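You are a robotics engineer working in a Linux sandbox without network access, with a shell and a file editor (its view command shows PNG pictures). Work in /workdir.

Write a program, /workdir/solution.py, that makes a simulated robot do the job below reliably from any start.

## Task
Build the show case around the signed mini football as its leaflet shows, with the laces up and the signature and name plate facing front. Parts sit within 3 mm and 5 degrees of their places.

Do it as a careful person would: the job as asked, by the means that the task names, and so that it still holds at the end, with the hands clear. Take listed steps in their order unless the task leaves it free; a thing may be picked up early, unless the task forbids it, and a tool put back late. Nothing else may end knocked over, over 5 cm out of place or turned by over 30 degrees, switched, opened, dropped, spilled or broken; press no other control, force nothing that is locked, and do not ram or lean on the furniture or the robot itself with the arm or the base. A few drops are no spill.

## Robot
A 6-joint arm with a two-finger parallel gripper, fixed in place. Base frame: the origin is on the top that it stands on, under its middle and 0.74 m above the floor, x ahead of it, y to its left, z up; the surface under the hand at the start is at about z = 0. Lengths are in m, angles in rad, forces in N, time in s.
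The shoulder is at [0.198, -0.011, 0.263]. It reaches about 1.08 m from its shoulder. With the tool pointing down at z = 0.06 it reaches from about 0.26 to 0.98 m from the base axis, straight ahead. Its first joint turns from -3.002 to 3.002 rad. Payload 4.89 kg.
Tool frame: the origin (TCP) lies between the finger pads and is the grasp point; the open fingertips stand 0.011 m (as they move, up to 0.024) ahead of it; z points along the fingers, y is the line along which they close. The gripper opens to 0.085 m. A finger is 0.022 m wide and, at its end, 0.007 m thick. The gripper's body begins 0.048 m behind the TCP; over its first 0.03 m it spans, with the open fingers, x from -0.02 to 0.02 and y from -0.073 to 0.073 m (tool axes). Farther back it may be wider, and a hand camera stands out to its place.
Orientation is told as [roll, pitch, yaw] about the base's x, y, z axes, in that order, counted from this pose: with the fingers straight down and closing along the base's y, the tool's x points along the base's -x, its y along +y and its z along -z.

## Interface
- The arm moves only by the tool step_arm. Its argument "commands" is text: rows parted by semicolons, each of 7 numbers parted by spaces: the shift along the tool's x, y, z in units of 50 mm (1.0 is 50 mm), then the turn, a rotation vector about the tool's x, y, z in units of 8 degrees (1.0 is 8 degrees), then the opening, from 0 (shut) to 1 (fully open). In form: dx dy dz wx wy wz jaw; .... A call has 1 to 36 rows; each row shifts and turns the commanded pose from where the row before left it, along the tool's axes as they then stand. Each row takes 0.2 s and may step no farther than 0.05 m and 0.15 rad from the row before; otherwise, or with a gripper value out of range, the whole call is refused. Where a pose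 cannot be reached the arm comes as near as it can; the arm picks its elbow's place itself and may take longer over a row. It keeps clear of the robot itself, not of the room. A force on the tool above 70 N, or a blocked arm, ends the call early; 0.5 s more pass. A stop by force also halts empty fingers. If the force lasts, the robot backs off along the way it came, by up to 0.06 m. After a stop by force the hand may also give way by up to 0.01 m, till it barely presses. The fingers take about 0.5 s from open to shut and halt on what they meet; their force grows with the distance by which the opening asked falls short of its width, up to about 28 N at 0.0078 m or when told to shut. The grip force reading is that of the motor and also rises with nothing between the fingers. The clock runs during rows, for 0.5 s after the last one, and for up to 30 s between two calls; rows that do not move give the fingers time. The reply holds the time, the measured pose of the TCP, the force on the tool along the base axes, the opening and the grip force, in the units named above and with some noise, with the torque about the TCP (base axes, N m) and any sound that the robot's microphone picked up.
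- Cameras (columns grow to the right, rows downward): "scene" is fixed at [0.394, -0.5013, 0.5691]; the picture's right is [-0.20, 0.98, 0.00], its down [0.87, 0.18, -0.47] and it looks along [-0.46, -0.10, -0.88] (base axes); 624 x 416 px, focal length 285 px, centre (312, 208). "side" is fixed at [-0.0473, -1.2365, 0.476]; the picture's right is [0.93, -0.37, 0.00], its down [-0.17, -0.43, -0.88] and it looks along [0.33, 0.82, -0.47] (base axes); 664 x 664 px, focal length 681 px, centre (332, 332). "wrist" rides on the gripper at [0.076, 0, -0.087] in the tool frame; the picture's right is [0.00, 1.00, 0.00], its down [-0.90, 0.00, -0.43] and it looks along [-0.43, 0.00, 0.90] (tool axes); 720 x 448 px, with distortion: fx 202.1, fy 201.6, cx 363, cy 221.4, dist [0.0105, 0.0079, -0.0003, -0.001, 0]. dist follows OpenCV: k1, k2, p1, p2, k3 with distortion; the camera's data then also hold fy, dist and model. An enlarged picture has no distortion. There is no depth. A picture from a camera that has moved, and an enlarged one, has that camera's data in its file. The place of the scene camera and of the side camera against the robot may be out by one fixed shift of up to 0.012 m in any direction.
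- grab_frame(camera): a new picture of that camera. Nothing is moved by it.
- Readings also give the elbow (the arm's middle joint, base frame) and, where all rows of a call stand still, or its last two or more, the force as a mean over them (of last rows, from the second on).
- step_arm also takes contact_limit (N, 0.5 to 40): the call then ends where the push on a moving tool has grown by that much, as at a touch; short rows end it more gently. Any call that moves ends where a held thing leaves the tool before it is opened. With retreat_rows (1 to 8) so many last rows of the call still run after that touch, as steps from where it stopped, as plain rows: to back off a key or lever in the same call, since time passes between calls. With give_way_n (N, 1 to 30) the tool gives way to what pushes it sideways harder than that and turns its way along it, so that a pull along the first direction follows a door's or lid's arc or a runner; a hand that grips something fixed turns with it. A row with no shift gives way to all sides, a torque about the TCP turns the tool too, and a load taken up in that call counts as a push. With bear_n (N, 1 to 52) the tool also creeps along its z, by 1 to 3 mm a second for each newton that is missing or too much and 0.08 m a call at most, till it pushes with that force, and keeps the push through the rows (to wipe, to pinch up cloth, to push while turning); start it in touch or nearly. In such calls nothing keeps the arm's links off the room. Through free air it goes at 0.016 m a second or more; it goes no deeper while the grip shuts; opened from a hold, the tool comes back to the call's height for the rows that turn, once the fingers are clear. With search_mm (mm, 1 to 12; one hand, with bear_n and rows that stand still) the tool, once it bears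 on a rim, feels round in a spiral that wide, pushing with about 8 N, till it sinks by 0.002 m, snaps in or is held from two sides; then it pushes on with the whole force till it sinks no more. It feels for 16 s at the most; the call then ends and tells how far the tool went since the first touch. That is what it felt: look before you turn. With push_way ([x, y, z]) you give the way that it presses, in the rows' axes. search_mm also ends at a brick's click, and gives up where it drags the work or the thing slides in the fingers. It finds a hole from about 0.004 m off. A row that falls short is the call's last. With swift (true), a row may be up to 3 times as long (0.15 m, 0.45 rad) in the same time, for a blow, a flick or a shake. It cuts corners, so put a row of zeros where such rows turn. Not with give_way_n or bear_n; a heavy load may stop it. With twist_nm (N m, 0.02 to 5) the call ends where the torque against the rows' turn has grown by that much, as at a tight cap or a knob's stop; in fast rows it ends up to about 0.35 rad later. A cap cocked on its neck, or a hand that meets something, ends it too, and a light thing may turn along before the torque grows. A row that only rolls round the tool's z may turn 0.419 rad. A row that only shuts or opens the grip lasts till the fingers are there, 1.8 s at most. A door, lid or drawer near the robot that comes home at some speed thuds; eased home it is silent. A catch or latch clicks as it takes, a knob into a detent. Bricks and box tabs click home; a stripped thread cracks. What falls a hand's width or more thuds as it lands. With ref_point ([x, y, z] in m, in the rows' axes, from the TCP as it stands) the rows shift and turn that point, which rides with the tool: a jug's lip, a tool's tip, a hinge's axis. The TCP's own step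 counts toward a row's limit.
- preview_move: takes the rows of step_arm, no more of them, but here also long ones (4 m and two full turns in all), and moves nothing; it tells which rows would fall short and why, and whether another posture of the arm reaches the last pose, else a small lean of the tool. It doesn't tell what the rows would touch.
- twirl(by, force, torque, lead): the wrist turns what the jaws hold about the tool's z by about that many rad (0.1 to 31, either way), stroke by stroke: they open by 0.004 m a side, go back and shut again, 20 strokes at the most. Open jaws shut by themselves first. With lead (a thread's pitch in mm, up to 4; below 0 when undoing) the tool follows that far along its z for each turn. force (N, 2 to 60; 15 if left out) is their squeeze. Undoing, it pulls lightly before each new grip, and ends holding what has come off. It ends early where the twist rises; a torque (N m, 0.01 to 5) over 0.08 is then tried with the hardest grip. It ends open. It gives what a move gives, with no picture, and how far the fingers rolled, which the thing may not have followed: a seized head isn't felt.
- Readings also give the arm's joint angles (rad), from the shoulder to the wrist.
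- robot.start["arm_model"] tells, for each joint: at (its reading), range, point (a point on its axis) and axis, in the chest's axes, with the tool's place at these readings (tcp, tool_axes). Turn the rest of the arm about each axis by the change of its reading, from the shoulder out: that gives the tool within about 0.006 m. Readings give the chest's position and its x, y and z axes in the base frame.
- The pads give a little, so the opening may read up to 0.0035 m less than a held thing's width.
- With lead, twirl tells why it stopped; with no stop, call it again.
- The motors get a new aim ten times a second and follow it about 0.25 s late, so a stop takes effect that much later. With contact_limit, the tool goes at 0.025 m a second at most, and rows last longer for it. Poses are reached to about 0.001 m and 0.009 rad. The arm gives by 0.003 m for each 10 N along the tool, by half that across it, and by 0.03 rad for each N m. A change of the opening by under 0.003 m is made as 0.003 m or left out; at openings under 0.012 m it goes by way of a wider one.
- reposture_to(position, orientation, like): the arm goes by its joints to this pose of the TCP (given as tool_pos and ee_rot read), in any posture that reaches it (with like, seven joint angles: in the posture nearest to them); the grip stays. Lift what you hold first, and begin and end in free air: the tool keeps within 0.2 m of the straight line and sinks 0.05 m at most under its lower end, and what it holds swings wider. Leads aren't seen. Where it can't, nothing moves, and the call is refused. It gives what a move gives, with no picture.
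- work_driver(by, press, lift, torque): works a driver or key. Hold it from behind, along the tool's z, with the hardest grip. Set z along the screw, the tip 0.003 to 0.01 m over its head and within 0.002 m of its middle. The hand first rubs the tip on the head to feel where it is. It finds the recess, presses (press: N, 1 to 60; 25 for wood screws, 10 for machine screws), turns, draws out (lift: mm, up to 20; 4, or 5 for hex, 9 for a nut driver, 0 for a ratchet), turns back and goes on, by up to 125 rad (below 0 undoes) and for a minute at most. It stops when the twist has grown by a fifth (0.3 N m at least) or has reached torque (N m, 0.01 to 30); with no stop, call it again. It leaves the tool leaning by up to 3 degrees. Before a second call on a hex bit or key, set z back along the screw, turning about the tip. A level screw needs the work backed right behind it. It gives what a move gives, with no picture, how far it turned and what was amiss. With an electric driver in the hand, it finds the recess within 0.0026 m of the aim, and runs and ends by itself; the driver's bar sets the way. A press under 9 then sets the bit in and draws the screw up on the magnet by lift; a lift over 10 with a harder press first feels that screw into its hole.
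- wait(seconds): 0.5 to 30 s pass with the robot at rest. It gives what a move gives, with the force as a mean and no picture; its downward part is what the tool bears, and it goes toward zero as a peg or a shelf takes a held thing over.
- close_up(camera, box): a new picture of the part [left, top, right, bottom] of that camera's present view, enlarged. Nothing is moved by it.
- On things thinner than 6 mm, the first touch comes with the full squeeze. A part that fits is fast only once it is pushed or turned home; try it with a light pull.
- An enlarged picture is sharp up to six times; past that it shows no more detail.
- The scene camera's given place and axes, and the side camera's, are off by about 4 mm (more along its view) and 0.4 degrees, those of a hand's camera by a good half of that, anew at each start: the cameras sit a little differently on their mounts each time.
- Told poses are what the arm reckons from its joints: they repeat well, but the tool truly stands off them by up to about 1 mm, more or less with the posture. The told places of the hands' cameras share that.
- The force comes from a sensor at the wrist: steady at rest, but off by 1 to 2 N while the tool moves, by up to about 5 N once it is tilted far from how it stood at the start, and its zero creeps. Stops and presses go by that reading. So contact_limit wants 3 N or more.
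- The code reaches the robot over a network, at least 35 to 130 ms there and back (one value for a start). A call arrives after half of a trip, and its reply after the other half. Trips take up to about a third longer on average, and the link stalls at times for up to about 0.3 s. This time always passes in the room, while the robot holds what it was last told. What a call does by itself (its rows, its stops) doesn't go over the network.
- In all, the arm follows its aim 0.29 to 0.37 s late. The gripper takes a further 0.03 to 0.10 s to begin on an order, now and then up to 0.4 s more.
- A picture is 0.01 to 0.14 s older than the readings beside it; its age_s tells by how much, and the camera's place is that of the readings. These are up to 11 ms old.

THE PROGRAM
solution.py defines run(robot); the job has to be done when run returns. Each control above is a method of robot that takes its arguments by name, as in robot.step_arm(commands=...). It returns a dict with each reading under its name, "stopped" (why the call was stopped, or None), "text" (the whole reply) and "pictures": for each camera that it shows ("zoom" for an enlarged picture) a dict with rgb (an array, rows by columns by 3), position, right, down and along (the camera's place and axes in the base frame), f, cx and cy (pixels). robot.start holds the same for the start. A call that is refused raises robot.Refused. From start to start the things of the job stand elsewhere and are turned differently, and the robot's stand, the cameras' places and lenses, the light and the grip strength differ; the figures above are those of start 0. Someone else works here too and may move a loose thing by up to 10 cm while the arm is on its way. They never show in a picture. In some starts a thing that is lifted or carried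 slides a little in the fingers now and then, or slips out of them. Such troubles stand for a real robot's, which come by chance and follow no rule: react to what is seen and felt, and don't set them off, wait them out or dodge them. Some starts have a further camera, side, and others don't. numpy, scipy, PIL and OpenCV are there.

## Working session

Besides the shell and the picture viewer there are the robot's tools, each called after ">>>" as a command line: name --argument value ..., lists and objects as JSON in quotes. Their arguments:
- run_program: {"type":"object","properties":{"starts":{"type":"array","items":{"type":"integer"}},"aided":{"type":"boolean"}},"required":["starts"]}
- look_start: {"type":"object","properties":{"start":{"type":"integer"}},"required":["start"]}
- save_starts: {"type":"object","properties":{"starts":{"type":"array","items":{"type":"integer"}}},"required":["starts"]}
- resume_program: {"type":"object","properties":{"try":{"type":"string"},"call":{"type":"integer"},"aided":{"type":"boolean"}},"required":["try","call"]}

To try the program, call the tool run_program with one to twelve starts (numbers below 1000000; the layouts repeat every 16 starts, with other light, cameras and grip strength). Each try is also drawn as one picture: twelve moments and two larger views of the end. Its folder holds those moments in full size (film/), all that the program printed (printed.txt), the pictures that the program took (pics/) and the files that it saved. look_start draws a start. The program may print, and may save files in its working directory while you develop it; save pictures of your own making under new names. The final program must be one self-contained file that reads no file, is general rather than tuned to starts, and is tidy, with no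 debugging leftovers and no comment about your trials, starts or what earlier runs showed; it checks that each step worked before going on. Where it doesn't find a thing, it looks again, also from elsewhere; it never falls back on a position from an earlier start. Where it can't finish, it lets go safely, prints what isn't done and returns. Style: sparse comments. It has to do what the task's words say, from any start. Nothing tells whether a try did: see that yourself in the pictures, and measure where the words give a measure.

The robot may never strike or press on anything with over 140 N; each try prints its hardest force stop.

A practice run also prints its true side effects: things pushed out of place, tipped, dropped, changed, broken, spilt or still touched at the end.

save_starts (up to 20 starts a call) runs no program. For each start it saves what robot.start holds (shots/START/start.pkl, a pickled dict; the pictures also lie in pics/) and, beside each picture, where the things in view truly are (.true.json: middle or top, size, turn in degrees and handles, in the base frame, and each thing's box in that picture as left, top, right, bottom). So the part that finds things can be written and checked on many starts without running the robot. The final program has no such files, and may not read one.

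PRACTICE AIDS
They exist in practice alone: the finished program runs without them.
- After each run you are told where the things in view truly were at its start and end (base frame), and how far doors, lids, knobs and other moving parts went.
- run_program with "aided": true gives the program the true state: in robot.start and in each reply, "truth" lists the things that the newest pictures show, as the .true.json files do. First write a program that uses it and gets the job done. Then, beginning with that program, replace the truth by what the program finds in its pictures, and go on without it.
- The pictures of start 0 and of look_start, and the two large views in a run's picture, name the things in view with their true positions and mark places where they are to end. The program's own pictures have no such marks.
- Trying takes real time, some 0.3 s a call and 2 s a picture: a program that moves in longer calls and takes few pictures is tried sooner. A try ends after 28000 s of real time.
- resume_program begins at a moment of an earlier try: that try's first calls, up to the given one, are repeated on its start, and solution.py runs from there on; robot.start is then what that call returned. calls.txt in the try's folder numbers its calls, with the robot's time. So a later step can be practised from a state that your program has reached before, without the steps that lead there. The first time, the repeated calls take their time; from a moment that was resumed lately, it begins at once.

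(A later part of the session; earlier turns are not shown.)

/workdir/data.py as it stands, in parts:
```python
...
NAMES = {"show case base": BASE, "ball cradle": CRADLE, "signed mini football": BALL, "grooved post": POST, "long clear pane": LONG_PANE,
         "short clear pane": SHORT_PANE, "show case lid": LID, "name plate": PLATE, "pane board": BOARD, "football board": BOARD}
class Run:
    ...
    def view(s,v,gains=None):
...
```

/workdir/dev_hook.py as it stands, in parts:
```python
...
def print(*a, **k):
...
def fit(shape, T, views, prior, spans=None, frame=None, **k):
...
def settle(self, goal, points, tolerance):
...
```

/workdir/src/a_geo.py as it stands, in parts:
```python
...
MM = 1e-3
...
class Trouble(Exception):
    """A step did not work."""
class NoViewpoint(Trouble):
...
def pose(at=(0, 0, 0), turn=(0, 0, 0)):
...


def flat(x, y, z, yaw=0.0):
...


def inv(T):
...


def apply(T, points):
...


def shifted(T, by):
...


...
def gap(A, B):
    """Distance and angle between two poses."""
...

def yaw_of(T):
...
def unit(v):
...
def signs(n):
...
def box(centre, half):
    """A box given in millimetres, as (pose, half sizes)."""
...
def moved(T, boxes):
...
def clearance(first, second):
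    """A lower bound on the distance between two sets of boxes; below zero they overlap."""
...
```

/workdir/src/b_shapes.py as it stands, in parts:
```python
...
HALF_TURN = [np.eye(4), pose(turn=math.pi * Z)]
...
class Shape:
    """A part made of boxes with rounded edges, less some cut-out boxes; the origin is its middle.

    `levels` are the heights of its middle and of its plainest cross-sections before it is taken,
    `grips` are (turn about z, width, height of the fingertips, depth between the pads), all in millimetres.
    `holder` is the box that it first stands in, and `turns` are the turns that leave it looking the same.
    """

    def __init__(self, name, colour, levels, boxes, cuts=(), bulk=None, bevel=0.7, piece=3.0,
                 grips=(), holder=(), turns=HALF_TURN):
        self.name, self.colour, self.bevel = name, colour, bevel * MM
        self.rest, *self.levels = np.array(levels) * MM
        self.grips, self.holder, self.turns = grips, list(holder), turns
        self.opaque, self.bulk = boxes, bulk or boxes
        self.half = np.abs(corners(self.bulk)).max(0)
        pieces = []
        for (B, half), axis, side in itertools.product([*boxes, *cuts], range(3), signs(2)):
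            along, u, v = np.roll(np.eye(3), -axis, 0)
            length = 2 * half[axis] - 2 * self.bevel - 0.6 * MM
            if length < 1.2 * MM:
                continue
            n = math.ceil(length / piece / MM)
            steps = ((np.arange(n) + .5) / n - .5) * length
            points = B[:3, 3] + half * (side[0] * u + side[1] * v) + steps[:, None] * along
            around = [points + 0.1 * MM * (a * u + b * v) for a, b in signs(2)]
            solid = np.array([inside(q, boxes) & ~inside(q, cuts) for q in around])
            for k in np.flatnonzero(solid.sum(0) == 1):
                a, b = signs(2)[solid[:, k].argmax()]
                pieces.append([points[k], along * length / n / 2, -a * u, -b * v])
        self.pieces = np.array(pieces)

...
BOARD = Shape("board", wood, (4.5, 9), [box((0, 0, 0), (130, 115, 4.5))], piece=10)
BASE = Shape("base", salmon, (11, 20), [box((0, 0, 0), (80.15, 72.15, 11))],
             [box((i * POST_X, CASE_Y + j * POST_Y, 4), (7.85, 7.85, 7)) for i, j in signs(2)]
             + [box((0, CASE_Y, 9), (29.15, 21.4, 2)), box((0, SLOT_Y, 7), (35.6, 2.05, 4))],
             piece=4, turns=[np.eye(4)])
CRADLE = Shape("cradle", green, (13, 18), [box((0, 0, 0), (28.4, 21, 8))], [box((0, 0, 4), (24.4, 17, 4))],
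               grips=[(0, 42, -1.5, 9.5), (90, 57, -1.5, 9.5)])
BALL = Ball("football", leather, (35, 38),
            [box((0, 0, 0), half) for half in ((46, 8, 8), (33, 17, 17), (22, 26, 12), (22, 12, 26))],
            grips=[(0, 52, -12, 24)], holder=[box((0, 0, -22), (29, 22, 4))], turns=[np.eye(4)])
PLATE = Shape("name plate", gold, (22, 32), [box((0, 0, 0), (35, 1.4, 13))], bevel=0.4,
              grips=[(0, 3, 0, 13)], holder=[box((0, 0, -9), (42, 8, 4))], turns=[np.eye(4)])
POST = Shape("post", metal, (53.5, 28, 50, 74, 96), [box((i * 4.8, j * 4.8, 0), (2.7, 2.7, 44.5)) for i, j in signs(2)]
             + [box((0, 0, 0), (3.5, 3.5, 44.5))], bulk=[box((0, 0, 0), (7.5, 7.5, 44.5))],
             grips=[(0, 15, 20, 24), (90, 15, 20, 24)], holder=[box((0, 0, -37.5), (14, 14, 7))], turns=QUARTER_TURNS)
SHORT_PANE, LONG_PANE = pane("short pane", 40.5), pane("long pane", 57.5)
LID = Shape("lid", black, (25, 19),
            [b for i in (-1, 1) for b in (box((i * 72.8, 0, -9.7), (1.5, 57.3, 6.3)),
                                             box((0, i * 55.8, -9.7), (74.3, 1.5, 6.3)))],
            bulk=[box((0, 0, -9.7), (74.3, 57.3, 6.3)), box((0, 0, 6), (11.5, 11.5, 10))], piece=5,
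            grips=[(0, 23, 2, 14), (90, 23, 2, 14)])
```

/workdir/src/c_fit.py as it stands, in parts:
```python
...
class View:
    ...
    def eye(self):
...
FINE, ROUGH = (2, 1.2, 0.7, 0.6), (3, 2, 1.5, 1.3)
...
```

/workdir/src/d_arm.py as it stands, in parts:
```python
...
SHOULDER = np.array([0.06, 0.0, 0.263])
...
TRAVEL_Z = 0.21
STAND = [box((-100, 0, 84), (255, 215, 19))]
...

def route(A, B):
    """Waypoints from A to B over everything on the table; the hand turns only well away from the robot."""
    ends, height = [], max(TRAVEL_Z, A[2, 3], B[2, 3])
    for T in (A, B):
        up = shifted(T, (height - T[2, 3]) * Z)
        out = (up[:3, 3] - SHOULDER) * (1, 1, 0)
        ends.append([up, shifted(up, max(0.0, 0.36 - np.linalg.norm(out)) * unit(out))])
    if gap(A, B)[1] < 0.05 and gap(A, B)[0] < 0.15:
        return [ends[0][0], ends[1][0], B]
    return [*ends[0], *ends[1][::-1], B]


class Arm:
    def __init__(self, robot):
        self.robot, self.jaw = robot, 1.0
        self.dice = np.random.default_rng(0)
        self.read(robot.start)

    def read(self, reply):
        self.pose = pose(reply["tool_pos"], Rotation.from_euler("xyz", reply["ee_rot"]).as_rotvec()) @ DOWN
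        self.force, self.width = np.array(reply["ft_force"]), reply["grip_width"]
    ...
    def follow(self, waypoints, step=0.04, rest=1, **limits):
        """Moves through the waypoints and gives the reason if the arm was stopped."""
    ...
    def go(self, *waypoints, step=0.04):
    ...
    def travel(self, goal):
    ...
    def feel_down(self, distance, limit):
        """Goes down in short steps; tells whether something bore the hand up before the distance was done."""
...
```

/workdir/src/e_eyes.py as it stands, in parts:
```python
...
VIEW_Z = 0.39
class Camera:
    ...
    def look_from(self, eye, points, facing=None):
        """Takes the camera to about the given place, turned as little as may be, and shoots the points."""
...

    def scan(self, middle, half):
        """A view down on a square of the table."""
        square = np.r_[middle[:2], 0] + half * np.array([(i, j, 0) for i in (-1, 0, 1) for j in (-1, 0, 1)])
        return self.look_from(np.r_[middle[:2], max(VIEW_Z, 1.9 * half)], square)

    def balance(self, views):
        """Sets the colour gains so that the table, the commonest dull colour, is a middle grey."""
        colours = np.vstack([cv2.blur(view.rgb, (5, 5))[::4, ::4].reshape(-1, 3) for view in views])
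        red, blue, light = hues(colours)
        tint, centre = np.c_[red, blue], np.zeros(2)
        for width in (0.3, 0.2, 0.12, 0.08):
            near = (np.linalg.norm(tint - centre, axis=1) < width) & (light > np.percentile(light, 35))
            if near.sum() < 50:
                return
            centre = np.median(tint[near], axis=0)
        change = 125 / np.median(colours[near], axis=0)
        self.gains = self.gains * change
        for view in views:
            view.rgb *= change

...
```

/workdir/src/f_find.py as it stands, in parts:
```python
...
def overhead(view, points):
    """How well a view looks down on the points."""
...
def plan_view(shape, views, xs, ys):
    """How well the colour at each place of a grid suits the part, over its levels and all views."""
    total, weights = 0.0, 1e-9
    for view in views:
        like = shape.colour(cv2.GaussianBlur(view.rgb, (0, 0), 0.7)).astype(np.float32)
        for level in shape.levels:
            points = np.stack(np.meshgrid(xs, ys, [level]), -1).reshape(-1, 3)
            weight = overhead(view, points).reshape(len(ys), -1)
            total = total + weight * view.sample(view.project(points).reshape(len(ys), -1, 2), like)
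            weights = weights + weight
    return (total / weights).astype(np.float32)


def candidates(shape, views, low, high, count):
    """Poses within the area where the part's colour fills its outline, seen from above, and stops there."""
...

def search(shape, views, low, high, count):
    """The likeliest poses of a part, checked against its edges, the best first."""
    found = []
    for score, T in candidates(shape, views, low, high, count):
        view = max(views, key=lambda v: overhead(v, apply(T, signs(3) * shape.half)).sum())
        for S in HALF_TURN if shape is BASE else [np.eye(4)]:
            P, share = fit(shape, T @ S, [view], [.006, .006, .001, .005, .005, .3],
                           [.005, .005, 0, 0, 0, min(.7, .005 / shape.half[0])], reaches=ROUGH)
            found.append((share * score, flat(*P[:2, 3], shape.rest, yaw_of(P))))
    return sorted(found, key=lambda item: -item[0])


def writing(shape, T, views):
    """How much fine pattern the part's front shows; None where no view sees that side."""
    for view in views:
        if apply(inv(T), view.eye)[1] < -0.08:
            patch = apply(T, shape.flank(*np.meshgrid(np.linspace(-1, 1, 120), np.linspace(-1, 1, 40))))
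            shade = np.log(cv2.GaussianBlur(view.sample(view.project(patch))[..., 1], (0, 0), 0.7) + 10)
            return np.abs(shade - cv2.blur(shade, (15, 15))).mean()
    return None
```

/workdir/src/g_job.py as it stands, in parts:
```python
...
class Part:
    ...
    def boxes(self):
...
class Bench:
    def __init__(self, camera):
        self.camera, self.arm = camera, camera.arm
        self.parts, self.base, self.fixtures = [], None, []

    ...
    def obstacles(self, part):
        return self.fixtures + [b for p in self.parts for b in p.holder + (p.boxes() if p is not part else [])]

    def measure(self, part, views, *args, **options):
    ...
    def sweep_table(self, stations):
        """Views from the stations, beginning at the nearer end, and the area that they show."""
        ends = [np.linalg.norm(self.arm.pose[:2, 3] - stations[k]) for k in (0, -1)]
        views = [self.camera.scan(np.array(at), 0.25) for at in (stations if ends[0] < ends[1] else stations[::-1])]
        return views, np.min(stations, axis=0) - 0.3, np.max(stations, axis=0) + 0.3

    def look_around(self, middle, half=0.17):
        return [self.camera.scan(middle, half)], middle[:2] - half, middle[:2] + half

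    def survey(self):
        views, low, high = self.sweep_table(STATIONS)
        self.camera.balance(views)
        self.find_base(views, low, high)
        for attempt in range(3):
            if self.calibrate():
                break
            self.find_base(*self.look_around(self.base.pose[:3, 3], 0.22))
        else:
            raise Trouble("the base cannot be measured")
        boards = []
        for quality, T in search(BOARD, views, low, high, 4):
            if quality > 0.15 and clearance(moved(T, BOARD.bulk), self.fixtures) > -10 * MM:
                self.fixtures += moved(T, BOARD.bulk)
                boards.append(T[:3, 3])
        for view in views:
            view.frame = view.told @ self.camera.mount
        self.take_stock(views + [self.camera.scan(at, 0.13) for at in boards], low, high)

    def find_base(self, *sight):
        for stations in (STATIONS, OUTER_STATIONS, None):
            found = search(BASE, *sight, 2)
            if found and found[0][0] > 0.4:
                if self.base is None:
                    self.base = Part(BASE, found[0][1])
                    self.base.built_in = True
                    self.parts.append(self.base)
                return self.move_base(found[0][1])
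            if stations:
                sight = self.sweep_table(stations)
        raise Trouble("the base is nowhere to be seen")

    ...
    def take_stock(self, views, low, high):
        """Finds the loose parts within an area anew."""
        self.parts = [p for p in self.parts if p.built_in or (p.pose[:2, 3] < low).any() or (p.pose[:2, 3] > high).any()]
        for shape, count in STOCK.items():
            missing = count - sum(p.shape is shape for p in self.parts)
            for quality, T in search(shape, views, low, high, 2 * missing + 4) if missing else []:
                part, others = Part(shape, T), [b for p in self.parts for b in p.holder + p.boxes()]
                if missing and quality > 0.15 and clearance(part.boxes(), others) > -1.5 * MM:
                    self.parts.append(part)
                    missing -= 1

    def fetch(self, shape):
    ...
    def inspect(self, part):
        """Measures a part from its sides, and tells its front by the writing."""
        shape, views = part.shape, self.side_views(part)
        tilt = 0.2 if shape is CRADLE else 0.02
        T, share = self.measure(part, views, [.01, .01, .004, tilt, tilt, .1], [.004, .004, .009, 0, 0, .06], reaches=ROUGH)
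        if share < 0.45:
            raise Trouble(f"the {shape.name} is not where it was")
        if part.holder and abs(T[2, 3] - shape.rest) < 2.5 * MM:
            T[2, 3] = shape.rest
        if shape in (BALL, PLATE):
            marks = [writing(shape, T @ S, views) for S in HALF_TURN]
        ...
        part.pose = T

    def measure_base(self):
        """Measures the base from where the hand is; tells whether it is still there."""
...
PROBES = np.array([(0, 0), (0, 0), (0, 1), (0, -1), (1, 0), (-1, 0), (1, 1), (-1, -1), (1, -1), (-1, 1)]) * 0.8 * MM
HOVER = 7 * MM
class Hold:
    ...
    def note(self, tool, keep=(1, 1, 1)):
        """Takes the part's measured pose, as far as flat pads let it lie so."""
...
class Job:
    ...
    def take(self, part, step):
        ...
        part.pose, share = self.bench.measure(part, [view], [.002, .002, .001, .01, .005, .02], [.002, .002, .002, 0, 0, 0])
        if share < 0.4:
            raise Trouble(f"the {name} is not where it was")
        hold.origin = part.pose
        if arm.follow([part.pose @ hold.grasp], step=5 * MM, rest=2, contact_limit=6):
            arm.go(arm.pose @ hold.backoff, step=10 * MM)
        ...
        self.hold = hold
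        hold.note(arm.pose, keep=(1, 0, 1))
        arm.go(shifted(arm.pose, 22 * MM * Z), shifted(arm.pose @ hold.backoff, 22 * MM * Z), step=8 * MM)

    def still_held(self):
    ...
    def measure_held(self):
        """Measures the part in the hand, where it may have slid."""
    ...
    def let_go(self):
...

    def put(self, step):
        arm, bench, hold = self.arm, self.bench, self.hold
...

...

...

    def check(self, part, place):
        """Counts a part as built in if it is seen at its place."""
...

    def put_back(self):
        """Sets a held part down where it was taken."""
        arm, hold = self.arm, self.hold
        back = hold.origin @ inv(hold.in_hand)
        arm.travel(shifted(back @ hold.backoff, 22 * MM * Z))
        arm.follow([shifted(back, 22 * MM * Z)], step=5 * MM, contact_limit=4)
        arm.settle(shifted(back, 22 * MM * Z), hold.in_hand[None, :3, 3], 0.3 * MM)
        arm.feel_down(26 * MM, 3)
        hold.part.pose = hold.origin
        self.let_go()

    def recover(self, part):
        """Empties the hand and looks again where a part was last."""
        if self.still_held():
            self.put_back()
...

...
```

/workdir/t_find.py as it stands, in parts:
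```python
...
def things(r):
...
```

View /workdir/pics/m.png

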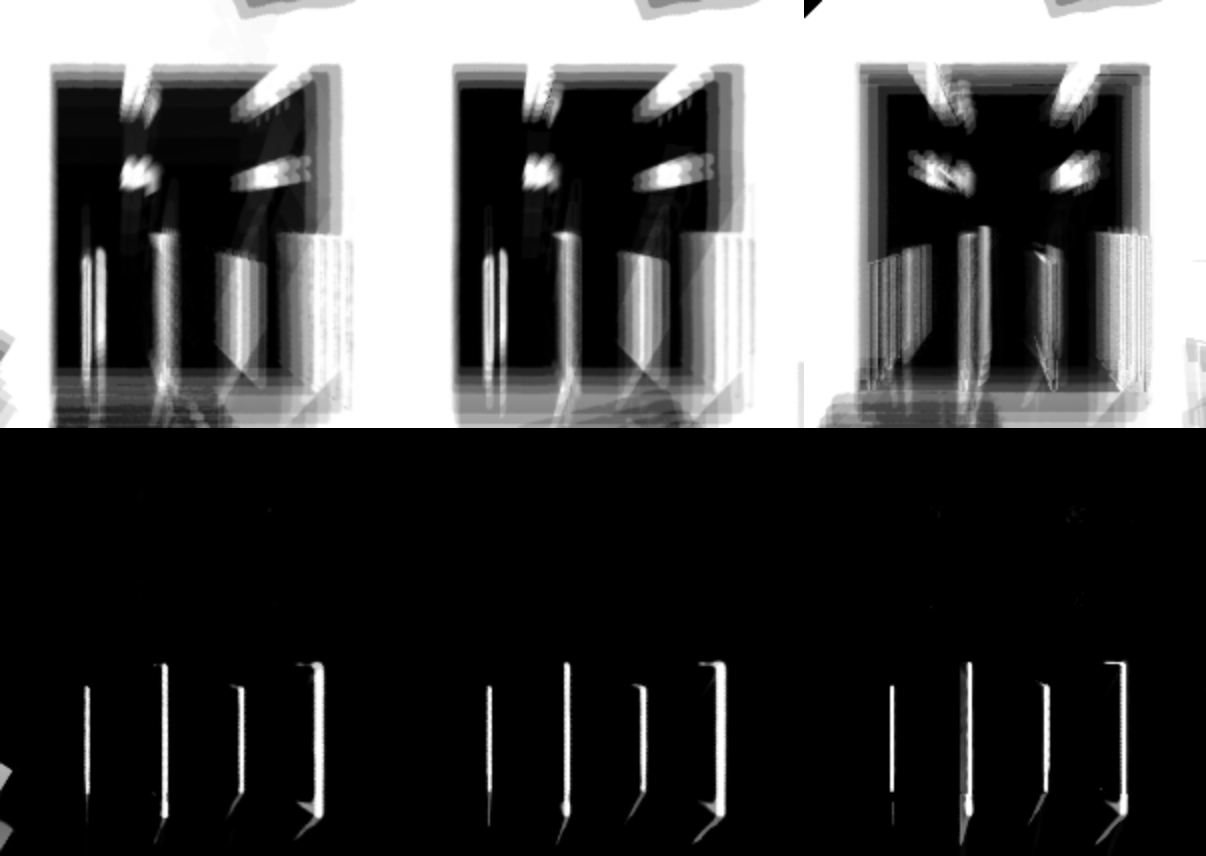

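```bash
cd /workdir; python3 - <<'E'
s=open('src/f_find.py').read()
a=s.index('def search'); b=s.index('def writing')
s=s[:a]+'''def search(shape, views, low, high, count, looks=3):
    """The likeliest poses of a part, checked against its edges in the best few views, the best first."""
    found = []
    for score, T in candidates(shape, views, low, high, count):
        ranked = sorted(views, key=lambda v: -overhead(v, apply(T, signs(3) * shape.half)).sum())
        turns = {BASE: (0, math.pi), POST: (-0.5, 0, 0.5)}.get(shape, [0])
        P, share = max((fit(shape, T @ pose(turn=turn * Z), ranked[:looks], [.006, .006, .001, .02, .003, .3],
                            [.005, .005, 0, 0, 0, min(.3, .004 / shape.half[0])], reaches=ROUGH) for turn in turns),
                       key=lambda result: result[1])
        found.append((share * score, flat(*P[:2, 3], shape.rest, yaw_of(P)), share, score))
    return sorted(found, key=lambda item: -item[0])


'''+s[b:]
open('src/f_find.py','w').write(s)
E
cat > t_find2.py <<'E'
from t_find import *
def job(d):
    r=Run(d)
    if 'scan' in r.D:
        V=r.scan()
        for v in V: v.frame=v.told@r.D['mount']; v.cover=v.cover+STAND
    else:
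        S=[s for s in r.D['searches'] if s['shape']=='post']
        if not S: return []
        V=[r.view(v) for v in S[0]['views']]
    out=[]
    for sh,n in ((BASE,1),(BOARD,2),(CRADLE,1),(BALL,1),(PLATE,1),(LID,1),(POST,4),(LONG_PANE,2),(SHORT_PANE,2)):
        if len(sys.argv)>2 and sh.name not in sys.argv: continue
        t0=time.time(); F=search(sh,V,np.array((-.1,-1.05)),np.array((.55,.1)),3*n+4)
        tr=[t for t in things(r) if NAMES[t['name']] is sh]
        per=360 if sh is BASE else 90 if sh is POST else 180
        got=set()
        for q,T,share,score in F:
            e=min((math.dist(t['centre'][:2],T[:2,3])*1e3,abs((math.degrees(yaw_of(T))-t['yaw']+per/2)%per-per/2),k) for k,t in enumerate(tr))
            ok=e[0]<6 and e[1]<15
            if ok: got.add(e[2])
            out.append((sh.name,r.name[-2:],ok,share,score,e[0],e[1],np.round(T[:2,3]*1e3)))
        if len(got)<n: print('missed',sh.name,r.name,time.time()-t0)
    return out
if __name__=='__main__':
    cv2.setNumThreads(1)
    res=[x for o in Pool(2).map(job,sorted(glob.glob('/workdir/runs/'+sys.argv[1]))) for x in o]
    pickle.dump(res,open('/tmp/res.pkl','wb'))
    for name in dict.fromkeys(x[0] for x in res):
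        G=sorted([x for x in res if x[0]==name and x[2]],key=lambda x:x[3]); B=sorted([x for x in res if x[0]==name and not x[2]],key=lambda x:-x[3])
        print(name,'max err %.1f mm %.1f deg'%(max(x[5] for x in G),max(x[6] for x in G)), 'median share %.2f score %.2f'%(np.median([x[3] for x in G]),np.median([x[4] for x in G])))
        print('  good',' '.join('%.2f/%.2f'%(x[3],x[4]) for x in G[:10])); print('  bad ',' '.join('%.2f/%.2f@%s%s'%(x[3],x[4],x[1],x[7].astype(int)) for x in B[:6]))
E
export OMP_NUM_THREADS=1; time python3 t_find2.py '01[345]_*'
```

```text
base max err 1.8 mm 0.5 deg median share 0.92 score 0.95
  good 0.87/0.96 0.88/0.94 0.90/0.96 0.90/0.94 0.90/0.95 0.91/0.93 0.91/0.95 0.91/0.92 0.91/0.95 0.92/0.92
  bad  0.43/0.25@23[ 251 -483] 0.41/0.23@21[ 124 -506] 0.40/0.24@t0[ 133 -512] 0.39/0.21@29[ 126 -519] 0.39/0.25@27[ 168 -489] 0.39/0.21@20[ 162 -519]
board max err 2.3 mm 0.5 deg median share 0.72 score 0.76
  good 0.53/0.66 0.55/0.64 0.59/0.65 0.60/0.64 0.61/0.64 0.62/0.61 0.62/0.73 0.64/0.59 0.66/0.80 0.67/0.62
  bad  0.42/0.28@27[ 405 -257] 0.41/0.26@t6[ 402 -155] 0.41/0.24@30[ 404 -257] 0.40/0.24@29[ 409 -262] 0.40/0.26@22[ 404 -154] 0.39/0.24@31[ 405 -204]
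cradle max err 2.6 mm 1.3 deg median share 0.84 score 0.94
  good 0.52/0.94 0.65/0.90 0.66/0.95 0.70/0.95 0.77/0.94 0.78/0.96 0.81/0.95 0.81/0.94 0.84/0.88 0.84/0.91
  bad  0.41/0.28@20[  65 -655] 0.38/0.28@19[ 224 -231] 0.36/0.21@26[ 176 -293] 0.35/0.27@t0[ 226 -360] 0.34/0.27@19[ 228 -283] 0.34/0.23@28[ 200 -295]
football max err 2.1 mm 0.5 deg median share 0.67 score 0.52
  good 0.60/0.51 0.60/0.49 0.62/0.55 0.63/0.50 0.64/0.50 0.65/0.49 0.65/0.51 0.66/0.54 0.66/0.51 0.68/0.50
  bad  0.19/0.17@20[ 354 -339] 0.18/0.16@20[355   2] 0.17/0.19@16[356   5] 0.16/0.20@30[354   8] 0.15/0.15@t0[401 -10] 0.13/0.15@23[ 340 -236]
name plate max err 2.9 mm 0.8 deg median share 0.83 score 0.51
  good 0.65/0.49 0.67/0.49 0.68/0.66 0.68/0.50 0.70/0.54 0.72/0.47 0.76/0.47 0.81/0.49 0.82/0.53 0.85/0.52
  bad  0.81/0.46@23[ 197 -590] 0.76/0.53@22[ 199 -574] 0.76/0.43@31[ 199 -637] 0.75/0.38@20[410 -35] 0.73/0.38@t0[409 -36] 0.72/0.41@25[411 -35]
lid max err 2.3 mm 0.4 deg median share 0.80 score 0.71
  good 0.64/0.55 0.64/0.57 0.66/0.66 0.69/0.51 0.72/0.66 0.77/0.76 0.78/0.84 0.79/0.75 0.80/0.73 0.80/0.69
  bad  0.53/0.34@22[ 93 -93] 0.41/0.44@25[  96 -208] 0.41/0.38@25[144 -92] 0.41/0.37@25[ 350 -515] 0.41/0.44@27[  94 -222] 0.40/0.41@18[  94 -223]
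post max err 3.0 mm 7.1 deg median share 0.79 score 0.57
  good 0.65/0.57 0.67/0.42 0.68/0.55 0.69/0.59 0.69/0.39 0.69/0.54 0.70/0.58 0.70/0.39 0.71/0.58 0.71/0.58
  bad  0.73/0.35@19[  17 -195] 0.72/0.48@19[478  73] 0.72/0.42@23[ 194 -585] 0.67/0.38@23[ 194 -601] 0.67/0.40@27[ 195 -670] 0.66/0.38@31[ 150 -172]
long pane max err 2.8 mm 0.4 deg median share 0.53 score 0.85
  good 0.50/0.87 0.50/0.84 0.50/0.90 0.51/0.85 0.51/0.87 0.51/0.85 0.52/0.91 0.52/0.83 0.52/0.80 0.52/0.92
  bad  0.63/0.35@25[ 186 -679] 0.63/0.37@18[ 189 -675] 0.63/0.25@29[ 189 -671] 0.62/0.28@16[ 189 -673] 0.62/0.17@21[ 190 -697] 0.61/0.17@23[ 189 -573]
short pane max err 2.6 mm 0.4 deg median share 0.57 score 0.82
  good 0.43/0.86 0.45/0.90 0.45/0.82 0.45/0.82 0.46/0.81 0.46/0.83 0.47/0.88 0.47/0.85 0.48/0.89 0.48/0.86
  bad  0.86/0.40@31[ 252 -649] 0.83/0.60@25[ 249 -697] 0.80/0.54@31[ 252 -617] 0.77/0.52@24[ 252 -708] 0.73/0.49@21[ 252 -706] 0.72/0.53@t6[ 250 -569]
real	3m11.341s
user	6m11.436s
sys	0m4.404s
```

```bash
cd /workdir; python3 - <<'E'
def sub(f,*pairs):
    s=open(f).read()
    for a,b in pairs:
        assert s.count(a)==1,(f,a,s.count(a)); s=s.replace(a,b)
    open(f,'w').write(s)
open('ed.py','w').write('''def sub(f,*pairs):
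    f='/workdir/'+f; s=open(f).read()
    for a,b in pairs:
        assert s.count(a)==1,(f,a,s.count(a)); s=s.replace(a,b)
    open(f,'w').write(s)
def between(f,a,b,new):
    f='/workdir/'+f; s=open(f).read(); i=s.index(a); j=s.index(b,i+1) if b else len(s)
    open(f,'w').write(s[:i]+new+s[j:])
''')
from ed import *
sub('src/f_find.py',(", share, score))","))"))
between('src/d_arm.py','def route','class Arm','''def route(A, B):
    """Waypoints from A to B over everything on the table; the hand turns and climbs only well away from the robot."""
    ends, height = [], max(TRAVEL_Z, A[2, 3], B[2, 3])
    for T in (A, B):
        up = shifted(T, max(0.0, TRAVEL_Z - T[2, 3]) * Z)
        out = (up[:3, 3] - SHOULDER) * (1, 1, 0)
        away = shifted(up, max(0.0, 0.36 - np.linalg.norm(out)) * unit(out))
        away[0, 3] = max(away[0, 3], 0.12)
        ends.append([up, away, shifted(away, (height - away[2, 3]) * Z)])
    if gap(A, B)[1] < 0.05 and gap(A, B)[0] < 0.15:
        return [shifted(T, (height - T[2, 3]) * Z) for T in (A, B)] + [B]
    return [*ends[0], *ends[1][::-1], B]


''')
between('src/e_eyes.py','    def scan','    def balance','''    def scan(self, middles, half):
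        """Views down on squares of the table, as far as they can be had."""
        views = []
        for middle in middles:
            grid = np.array(list(itertools.product((-half, 0, half), (-half, 0, half), (0, 0.06))))
            with contextlib.suppress(NoViewpoint):
                views.append(self.look_from(np.r_[middle[:2], max(VIEW_Z, 1.9 * half)], np.r_[middle[:2], 0] + grid))
        if not views:
            raise NoViewpoint("no place to look from")
        return views

''')
sub('src/b_shapes.py',
 ("""    `holder` is the box that it first stands in, and `turns` are the turns that leave it looking the same.""",
  """    `holder` is the box that it first stands in, `turns` are the turns that leave it looking the same,
    and `proof` is the share of its outline that a close look must find."""),
 ("grips=(), holder=(), turns=HALF_TURN):","grips=(), holder=(), turns=HALF_TURN, proof=0.65):"),
 ("self.grips, self.holder, self.turns = grips, list(holder), turns","self.grips, self.holder, self.turns, self.proof = grips, list(holder), turns, proof"),
 ("holder=[box((0, 0, -22), (29, 22, 4))], turns=[np.eye(4)])","holder=[box((0, 0, -22), (29, 22, 4))], turns=[np.eye(4)], proof=0.45)"),
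 ("grips=[(0, 23, 2, 14), (90, 23, 2, 14)])","grips=[(0, 23, 2, 14), (90, 23, 2, 14)], proof=0.5)"),
)
sub('src/g_job.py',
 ("self.parts, self.base, self.fixtures = [], None, []","self.parts, self.base, self.boards, self.fixtures = [], None, [], []"),
 ("return self.fixtures + [b for","return self.boards + self.fixtures + [b for"),
 ("""        views = [self.camera.scan(np.array(at), 0.25) for at in (stations if ends[0] < ends[1] else stations[::-1])]
""","""        views = self.camera.scan(stations if ends[0] < ends[1] else stations[::-1], 0.25)
"""),
 ("return [self.camera.scan(middle, half)], middle[:2] - half, middle[:2] + half",
  "return self.camera.scan([middle - 0.05 * X, middle + 0.05 * X], half), middle[:2] - half, middle[:2] + half"),
 ("""        boards = []
        for quality, T in search(BOARD, views, low, high, 4):
            if quality > 0.15 and clearance(moved(T, BOARD.bulk), self.fixtures) > -10 * MM:
                self.fixtures += moved(T, BOARD.bulk)
                boards.append(T[:3, 3])
        for view in views:
            view.frame = view.told @ self.camera.mount
        self.take_stock(views + [self.camera.scan(at, 0.13) for at in boards], low, high)
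""","""        for view in views:
            view.frame = view.told @ self.camera.mount
        for quality, T in search(BOARD, views, low, high, 4):
            if quality > 0.2 and clearance(moved(T, BOARD.bulk), self.boards) > -10 * MM:
                self.boards += moved(T, BOARD.bulk)
                views += self.camera.scan([T[:3, 3]], 0.13)
        self.take_stock(views, low, high)
"""),
 ("search(BASE, *sight, 2)","search(BASE, *sight, 2, looks=1)"),
 ("""            for quality, T in search(shape, views, low, high, 2 * missing + 4) if missing else []:
                part, others = Part(shape, T), [b for p in self.parts for b in p.holder + p.boxes()]
                if missing and quality > 0.15 and clearance(part.boxes(), others) > -1.5 * MM:
                    self.parts.append(part)
                    missing -= 1
""","""            for quality, T in search(shape, views, low, high, 3 * missing + 4) if missing else []:
                part, others = Part(shape, T), [b for p in self.parts for b in p.holder + p.boxes()]
                on_board = not part.holder or clearance(part.holder, self.boards) < 2 * MM
                if missing and quality > (0.24 if on_board else 0.4) and clearance(part.boxes(), others) > -1.5 * MM:
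                    self.parts.append(part)
                    missing -= 1
"""),
 ("""        tilt = 0.2 if shape is CRADLE else 0.02
        T, share = self.measure(part, views, [.01, .01, .004, tilt, tilt, .1], [.004, .004, .009, 0, 0, .06], reaches=ROUGH)
        if share < 0.45:""","""        tilt = {CRADLE: (.2, .2), POST: (.01, .01)}.get(shape, (.02, .003))
        T, share = self.measure(part, views, [.01, .01, .004, *tilt, .1], [.006, .006, .009, 0, 0, .06], reaches=ROUGH)
        if share < shape.proof:"""),
 ("""        if share < 0.4:
            raise Trouble(f"the {name} is not where it was")
        hold.origin = part.pose
""","""        if share < part.shape.proof - 0.1:
            raise Trouble(f"the {name} is not where it was")
"""),
 ("""        hold.note(arm.pose, keep=(1, 0, 1))
""","""        hold.note(arm.pose, keep=(1, 0, 1))
        hold.origin = arm.pose @ hold.in_hand
"""),
)
between('src/g_job.py','    def put(self','    def check','''    def seat(self, goal, entry, play, aside):
        """One attempt at lowering the held part to the goal; tells whether it got there, else lifts it clear."""
        arm, hold = self.arm, self.hold

        def short():
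            return (arm.pose @ hold.in_hand)[2, 3] - goal[2, 3]

        over = shifted(goal @ pose((*aside, 0)), (entry + HOVER) * Z) @ inv(hold.in_hand)
        feet = apply(hold.in_hand, np.c_[signs(2), -np.ones(4)] * hold.part.shape.half)
        free = not arm.follow([over], step=4 * MM, contact_limit=4)
        free = free and arm.settle(over, feet, 0.45 * play) and not arm.feel_down(HOVER + 3 * MM, 2.5)
        if free and entry > 20 * MM:
            free = not arm.follow([shifted(arm.pose, (12 * MM - short()) * Z)], step=2.5 * MM, contact_limit=4)
        if free:
            arm.feel_down(short() + 5 * MM, 3)
        if short() > 2 * MM:
            self.measure_held()
        if short() < 2 * MM:
            hold.part.pose = arm.pose @ hold.in_hand
            return True
        arm.go(shifted(arm.pose, max(entry + 12 * MM - short(), 5 * MM) * Z), step=8 * MM)
        return False

    def put(self, step):
        bench, hold, part = self.bench, self.hold, self.hold.part

        def above():
            return shifted(bench.base.pose @ hold.place, (step.entry + 22 * MM) * Z) @ inv(hold.in_hand)

        self.arm.travel(above())
        for aside in PROBES:
            self.measure_held()
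            if not bench.measure_base():
                bench.find_base(*bench.look_around(bench.base.pose[:3, 3], 0.22))
                self.arm.travel(above())
            elif self.seat(bench.base.pose @ hold.place, step.entry, step.play, aside):
                break
        else:
            raise Trouble(f"the {part.shape.name} does not go in")
        part.holder, bench.fixtures = [], bench.fixtures + part.holder
        self.let_go()
        self.check(part, hold.place)

''')
between('src/g_job.py','    def put_back','    def recover','''    def put_back(self):
        """Sets a held part down where it was taken."""
        hold = self.hold
        self.arm.travel(shifted(hold.origin, 36 * MM * Z) @ inv(hold.in_hand))
        for aside in PROBES:
            with contextlib.suppress(Trouble):
                self.measure_held()
                if self.seat(hold.origin, 14 * MM, 0.6 * MM, aside):
                    break
        else:
            self.arm.feel_down(40 * MM, 3)
        self.let_go()

''')
E
./mk.sh dev_hook.py
```

```text
1246 solution.py
```

>>> run_program --starts '[0,1,2,6]' --aided true

```text
start 0: the program ran to its end; ended at 1075 s after 1045 calls; force stops 0; side effects: none; picture: runs/017_start0/film.png
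truly, at the start (base frame, m): show case base middle [0.204, -0.512, 0.011], turned -91.0 degrees; ball cradle middle [0.234, -0.335, 0.017], turned -105.0 degrees; signed mini football middle [0.367, -0.329, 0.035], turned -90.0 degrees; grooved post middle [0.225, -0.785, 0.054], turned -90.0 degrees; grooved post middle [0.225, -0.847, 0.054], turned -90.0 degrees; grooved post middle [0.325, -0.785, 0.054], turned -90.0 degrees; grooved post middle [0.325, -0.847, 0.054], turned -90.0 degrees; long clear pane middle [0.364, -0.683, 0.046], turned -90.0 degrees; short clear pane middle [0.19, -0.683, 0.046], turned -90.0 degrees; short clear pane middle [0.306, -0.683, 0.046], turned -90.0 degrees; long clear pane middle [0.248, -0.683, 0.046], turned -90.0 degrees; show case lid middle [0.243, -0.203, 0.025], turned -90.0 degrees; name plate middle [0.365, -0.194, 0.022], turned -90.0 degrees; pane board middle [0.275, -0.745, 0.012], turned -90.0 degrees; leaflet middle [0.55, -0.51, 0.133], turned -95.0 degrees
truly, at the end (base frame, m): show case base middle [0.204, -0.512, 0.011], turned -91.0 degrees; ball cradle middle [0.214, -0.512, 0.025], turned -90.0 degrees; signed mini football middle [0.214, -0.513, 0.054], turned -91.0 degrees; grooved post middle [0.266, -0.785, 0.025], turned -90.0 degrees; grooved post middle [0.225, -0.847, 0.054], turned -90.0 degrees; grooved post middle [0.325, -0.785, 0.054], turned -90.0 degrees; grooved post middle [0.325, -0.847, 0.054], turned -90.0 degrees; long clear pane middle [0.364, -0.683, 0.046], turned -90.0 degrees; short clear pane middle [0.19, -0.683, 0.046], turned -90.0 degrees; short clear pane middle [0.306, -0.683, 0.046], turned -90.0 degrees; long clear pane middle [0.248, -0.683, 0.046], turned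 -90.0 degrees; show case lid middle [0.243, -0.203, 0.025], turned -90.0 degrees; name plate middle [0.144, -0.511, 0.027], turned -91.0 degrees; pane board middle [0.275, -0.745, 0.012], turned -90.0 degrees; leaflet middle [0.55, -0.51, 0.133], turned -95.0 degrees; red t-shirt middle [0.403, -1.041, 0.032], its own corners (two of the hem, then the upper outer ends) [[0.324, -1.045, 0.001], [0.397, -1.037, 0.001], [0.453, -1.139, 0.001], [0.349, -0.964, 0.001]], the middle of its top edge [0.487, -1.063, 0.005], 20% lying open
trying again: the post does not go in
trying again: the post does not go in
trying again: the post is not where it was
trying again: the post is not where it was
trying again: the post is not where it was
stopped: the post failed too often; not built in: post, post, post, post, short pane, short pane, long pane, long pane, lid

start 1: the program ran to its end; ended at 795 s after 684 calls; force stops 0; side effects: none; picture: runs/017_start1/film.png
truly, at the start (base frame, m): show case base middle [0.206, -0.451, 0.011], turned 101.0 degrees; ball cradle middle [0.19, -0.304, 0.017], turned -127.0 degrees; signed mini football middle [0.364, -0.262, 0.035], turned -83.0 degrees; grooved post middle [0.225, -0.735, 0.054], turned -90.0 degrees; grooved post middle [0.225, -0.797, 0.054], turned -90.0 degrees; grooved post middle [0.325, -0.735, 0.054], turned -90.0 degrees; grooved post middle [0.325, -0.797, 0.054], turned -90.0 degrees; long clear pane middle [0.363, -0.633, 0.046], turned -90.0 degrees; short clear pane middle [0.189, -0.633, 0.046], turned -90.0 degrees; short clear pane middle [0.305, -0.633, 0.046], turned -90.0 degrees; long clear pane middle [0.247, -0.633, 0.046], turned -90.0 degrees; show case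 lid middle [0.226, -0.151, 0.025], turned -83.0 degrees; name plate middle [0.346, -0.128, 0.022], turned -83.0 degrees; pane board middle [0.275, -0.695, 0.012], turned -90.0 degrees
truly, at the end (base frame, m): show case base middle [0.206, -0.451, 0.011], turned 101.0 degrees; ball cradle middle [0.196, -0.453, 0.025], turned -78.0 degrees; signed mini football middle [0.196, -0.453, 0.054], turned 101.0 degrees; grooved post middle [0.253, -0.505, 0.053], turned -78.0 degrees; grooved post middle [0.228, -0.383, 0.053], turned -79.0 degrees; grooved post middle [0.165, -0.523, 0.053], turned -79.0 degrees; grooved post middle [0.14, -0.401, 0.053], turned -79.0 degrees; long clear pane middle [0.241, -0.444, 0.059], turned -79.0 degrees; short clear pane middle [0.209, -0.514, 0.059], turned -168.0 degrees; short clear pane middle [0.185, -0.392, 0.059], turned -169.0 degrees; long clear pane middle [0.153, -0.463, 0.059], turned -78.0 degrees; show case lid middle [0.196, -0.453, 0.105], turned -79.0 degrees; name plate middle [0.265, -0.439, 0.027], turned 101.0 degrees; pane board middle [0.275, -0.695, 0.012], turned -90.0 degrees; football board middle [0.284, -0.196, 0.009], turned -83.0 degrees; leaflet middle [0.574, -0.451, 0.133], turned -90.0 degrees
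the show case is built

start 2: the program ran to its end; ended at 2006 s after 1905 calls; force stops 0; side effects: none; picture: runs/017_start2/film.png
truly, at the start (base frame, m): show case base middle [0.301, -0.5, 0.011], turned 75.0 degrees; ball cradle middle [0.217, -0.35, 0.017], turned -106.0 degrees; signed mini football middle [0.359, -0.312, 0.035], turned -84.0 degrees; grooved post middle [0.225, -0.785, 0.054], turned -90.0 degrees; grooved post middle [0.225, -0.847, 0.054], turned -90.0 degrees; grooved post middle [0.325, -0.785, 0.054], turned -90.0 degrees; grooved post middle [0.325, -0.847, 0.054], turned -90.0 degrees; long clear pane middle [0.363, -0.683, 0.046], turned -90.0 degrees; short clear pane middle [0.189, -0.683, 0.046], turned -90.0 degrees; short clear pane middle [0.305, -0.683, 0.046], turned -90.0 degrees; long clear pane middle [0.247, -0.683, 0.046], turned -90.0 degrees; show case lid middle [0.222, -0.199, 0.025], turned -84.0 degrees; name plate middle [0.342, -0.178, 0.022], turned -84.0 degrees; football board middle [0.279, -0.245, 0.009], turned -84.0 degrees; leaflet middle [0.56, -0.486, 0.133], turned -90.0 degrees; pane board middle [0.275, -0.745, 0.012], turned -90.0 degrees
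truly, at the end (base frame, m): show case base middle [0.301, -0.5, 0.011], turned 75.0 degrees; ball cradle middle [0.292, -0.497, 0.025], turned -105.0 degrees; signed mini football middle [0.291, -0.497, 0.054], turned 75.0 degrees; grooved post middle [0.232, -0.546, 0.053], turned -105.0 degrees; grooved post middle [0.264, -0.426, 0.053], turned -105.0 degrees; grooved post middle [0.319, -0.569, 0.053], turned -106.0 degrees; grooved post middle [0.351, -0.45, 0.053], turned -105.0 degrees; long clear pane middle [0.335, -0.51, 0.059], turned -105.0 degrees; short clear pane middle [0.308, -0.438, 0.059], turned -15.0 degrees; short clear pane middle [0.276, -0.558, 0.059], turned -15.0 degrees; long clear pane middle [0.249, -0.486, 0.059], turned -105.0 degrees; show case lid middle [0.292, -0.497, 0.105], turned 74.0 degrees; name plate middle [0.359, -0.515, 0.027], turned 75.0 degrees; leaflet middle [0.561, -0.486, 0.133], turned -90.0 degrees; pane board middle [0.274, -0.745, 0.012], turned -90.0 degrees; football board middle [0.279, -0.245, 0.009], turned -84.0 degrees
trying again: the post does not go in
trying again: the post does not go in
trying again: the arm did not get there (stopped in row 8: the held thing left the tool; the commanded pose is now the measured one)
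trying again: the arm did not get there (stopped in row 7: the held thing left the tool; the commanded pose is now the measured one)
trying again: the base is nowhere to be seen
trying again: the arm did not get there (stopped in row 10: the held thing left the tool; the commanded pose is now the measured one)
trying again: the base is nowhere to be seen
the show case is built

start 6: the program ran to its end; ended at 920 s after 757 calls; force stops 0; side effects: none; picture: runs/017_start6/film.png
truly, at the start (base frame, m): show case base middle [0.232, -0.403, 0.011], turned -97.0 degrees; ball cradle middle [0.081, -0.232, 0.008], turned 20.0 degrees; signed mini football middle [0.347, -0.23, 0.035], turned -90.0 degrees; grooved post middle [0.225, -0.685, 0.054], turned -90.0 degrees; grooved post middle [0.225, -0.747, 0.054], turned -90.0 degrees; grooved post middle [0.325, -0.685, 0.054], turned -90.0 degrees; grooved post middle [0.325, -0.747, 0.054], turned -90.0 degrees; long clear pane middle [0.363, -0.583, 0.046], turned -90.0 degrees; short clear pane middle [0.189, -0.583, 0.046], turned -90.0 degrees; short clear pane middle [0.305, -0.583, 0.046], turned -90.0 degrees; long clear pane middle [0.247, -0.583, 0.046], turned -90.0 degrees; show case lid middle [0.223, -0.103, 0.025], turned -90.0 degrees; name plate middle [0.345, -0.095, 0.022], turned -90.0 degrees; pane board middle [0.275, -0.645, 0.012], turned -90.0 degrees
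truly, at the end (base frame, m): show case base middle [0.232, -0.403, 0.011], turned -97.0 degrees; ball cradle middle [0.242, -0.405, 0.025], turned 83.0 degrees; signed mini football middle [0.242, -0.405, 0.054], turned -97.0 degrees; grooved post middle [0.206, -0.337, 0.053], turned -97.0 degrees; grooved post middle [0.19, -0.46, 0.053], turned -97.0 degrees; grooved post middle [0.294, -0.348, 0.053], turned -97.0 degrees; grooved post middle [0.279, -0.472, 0.053], turned -97.0 degrees; long clear pane middle [0.198, -0.399, 0.059], turned -97.0 degrees; short clear pane middle [0.249, -0.343, 0.059], turned -7.0 degrees; short clear pane middle [0.235, -0.466, 0.059], turned -8.0 degrees; long clear pane middle [0.287, -0.409, 0.059], turned -97.0 degrees; show case lid middle [0.22, -0.533, 0.075], turned -102.0 degrees; name plate middle [0.172, -0.396, 0.027], turned -97.0 degrees
trying again: the arm did not get there (stopped in row 14: the held thing left the tool; the commanded pose is now the measured one)
stopped: no lid is to be seen; not built in: lid
```

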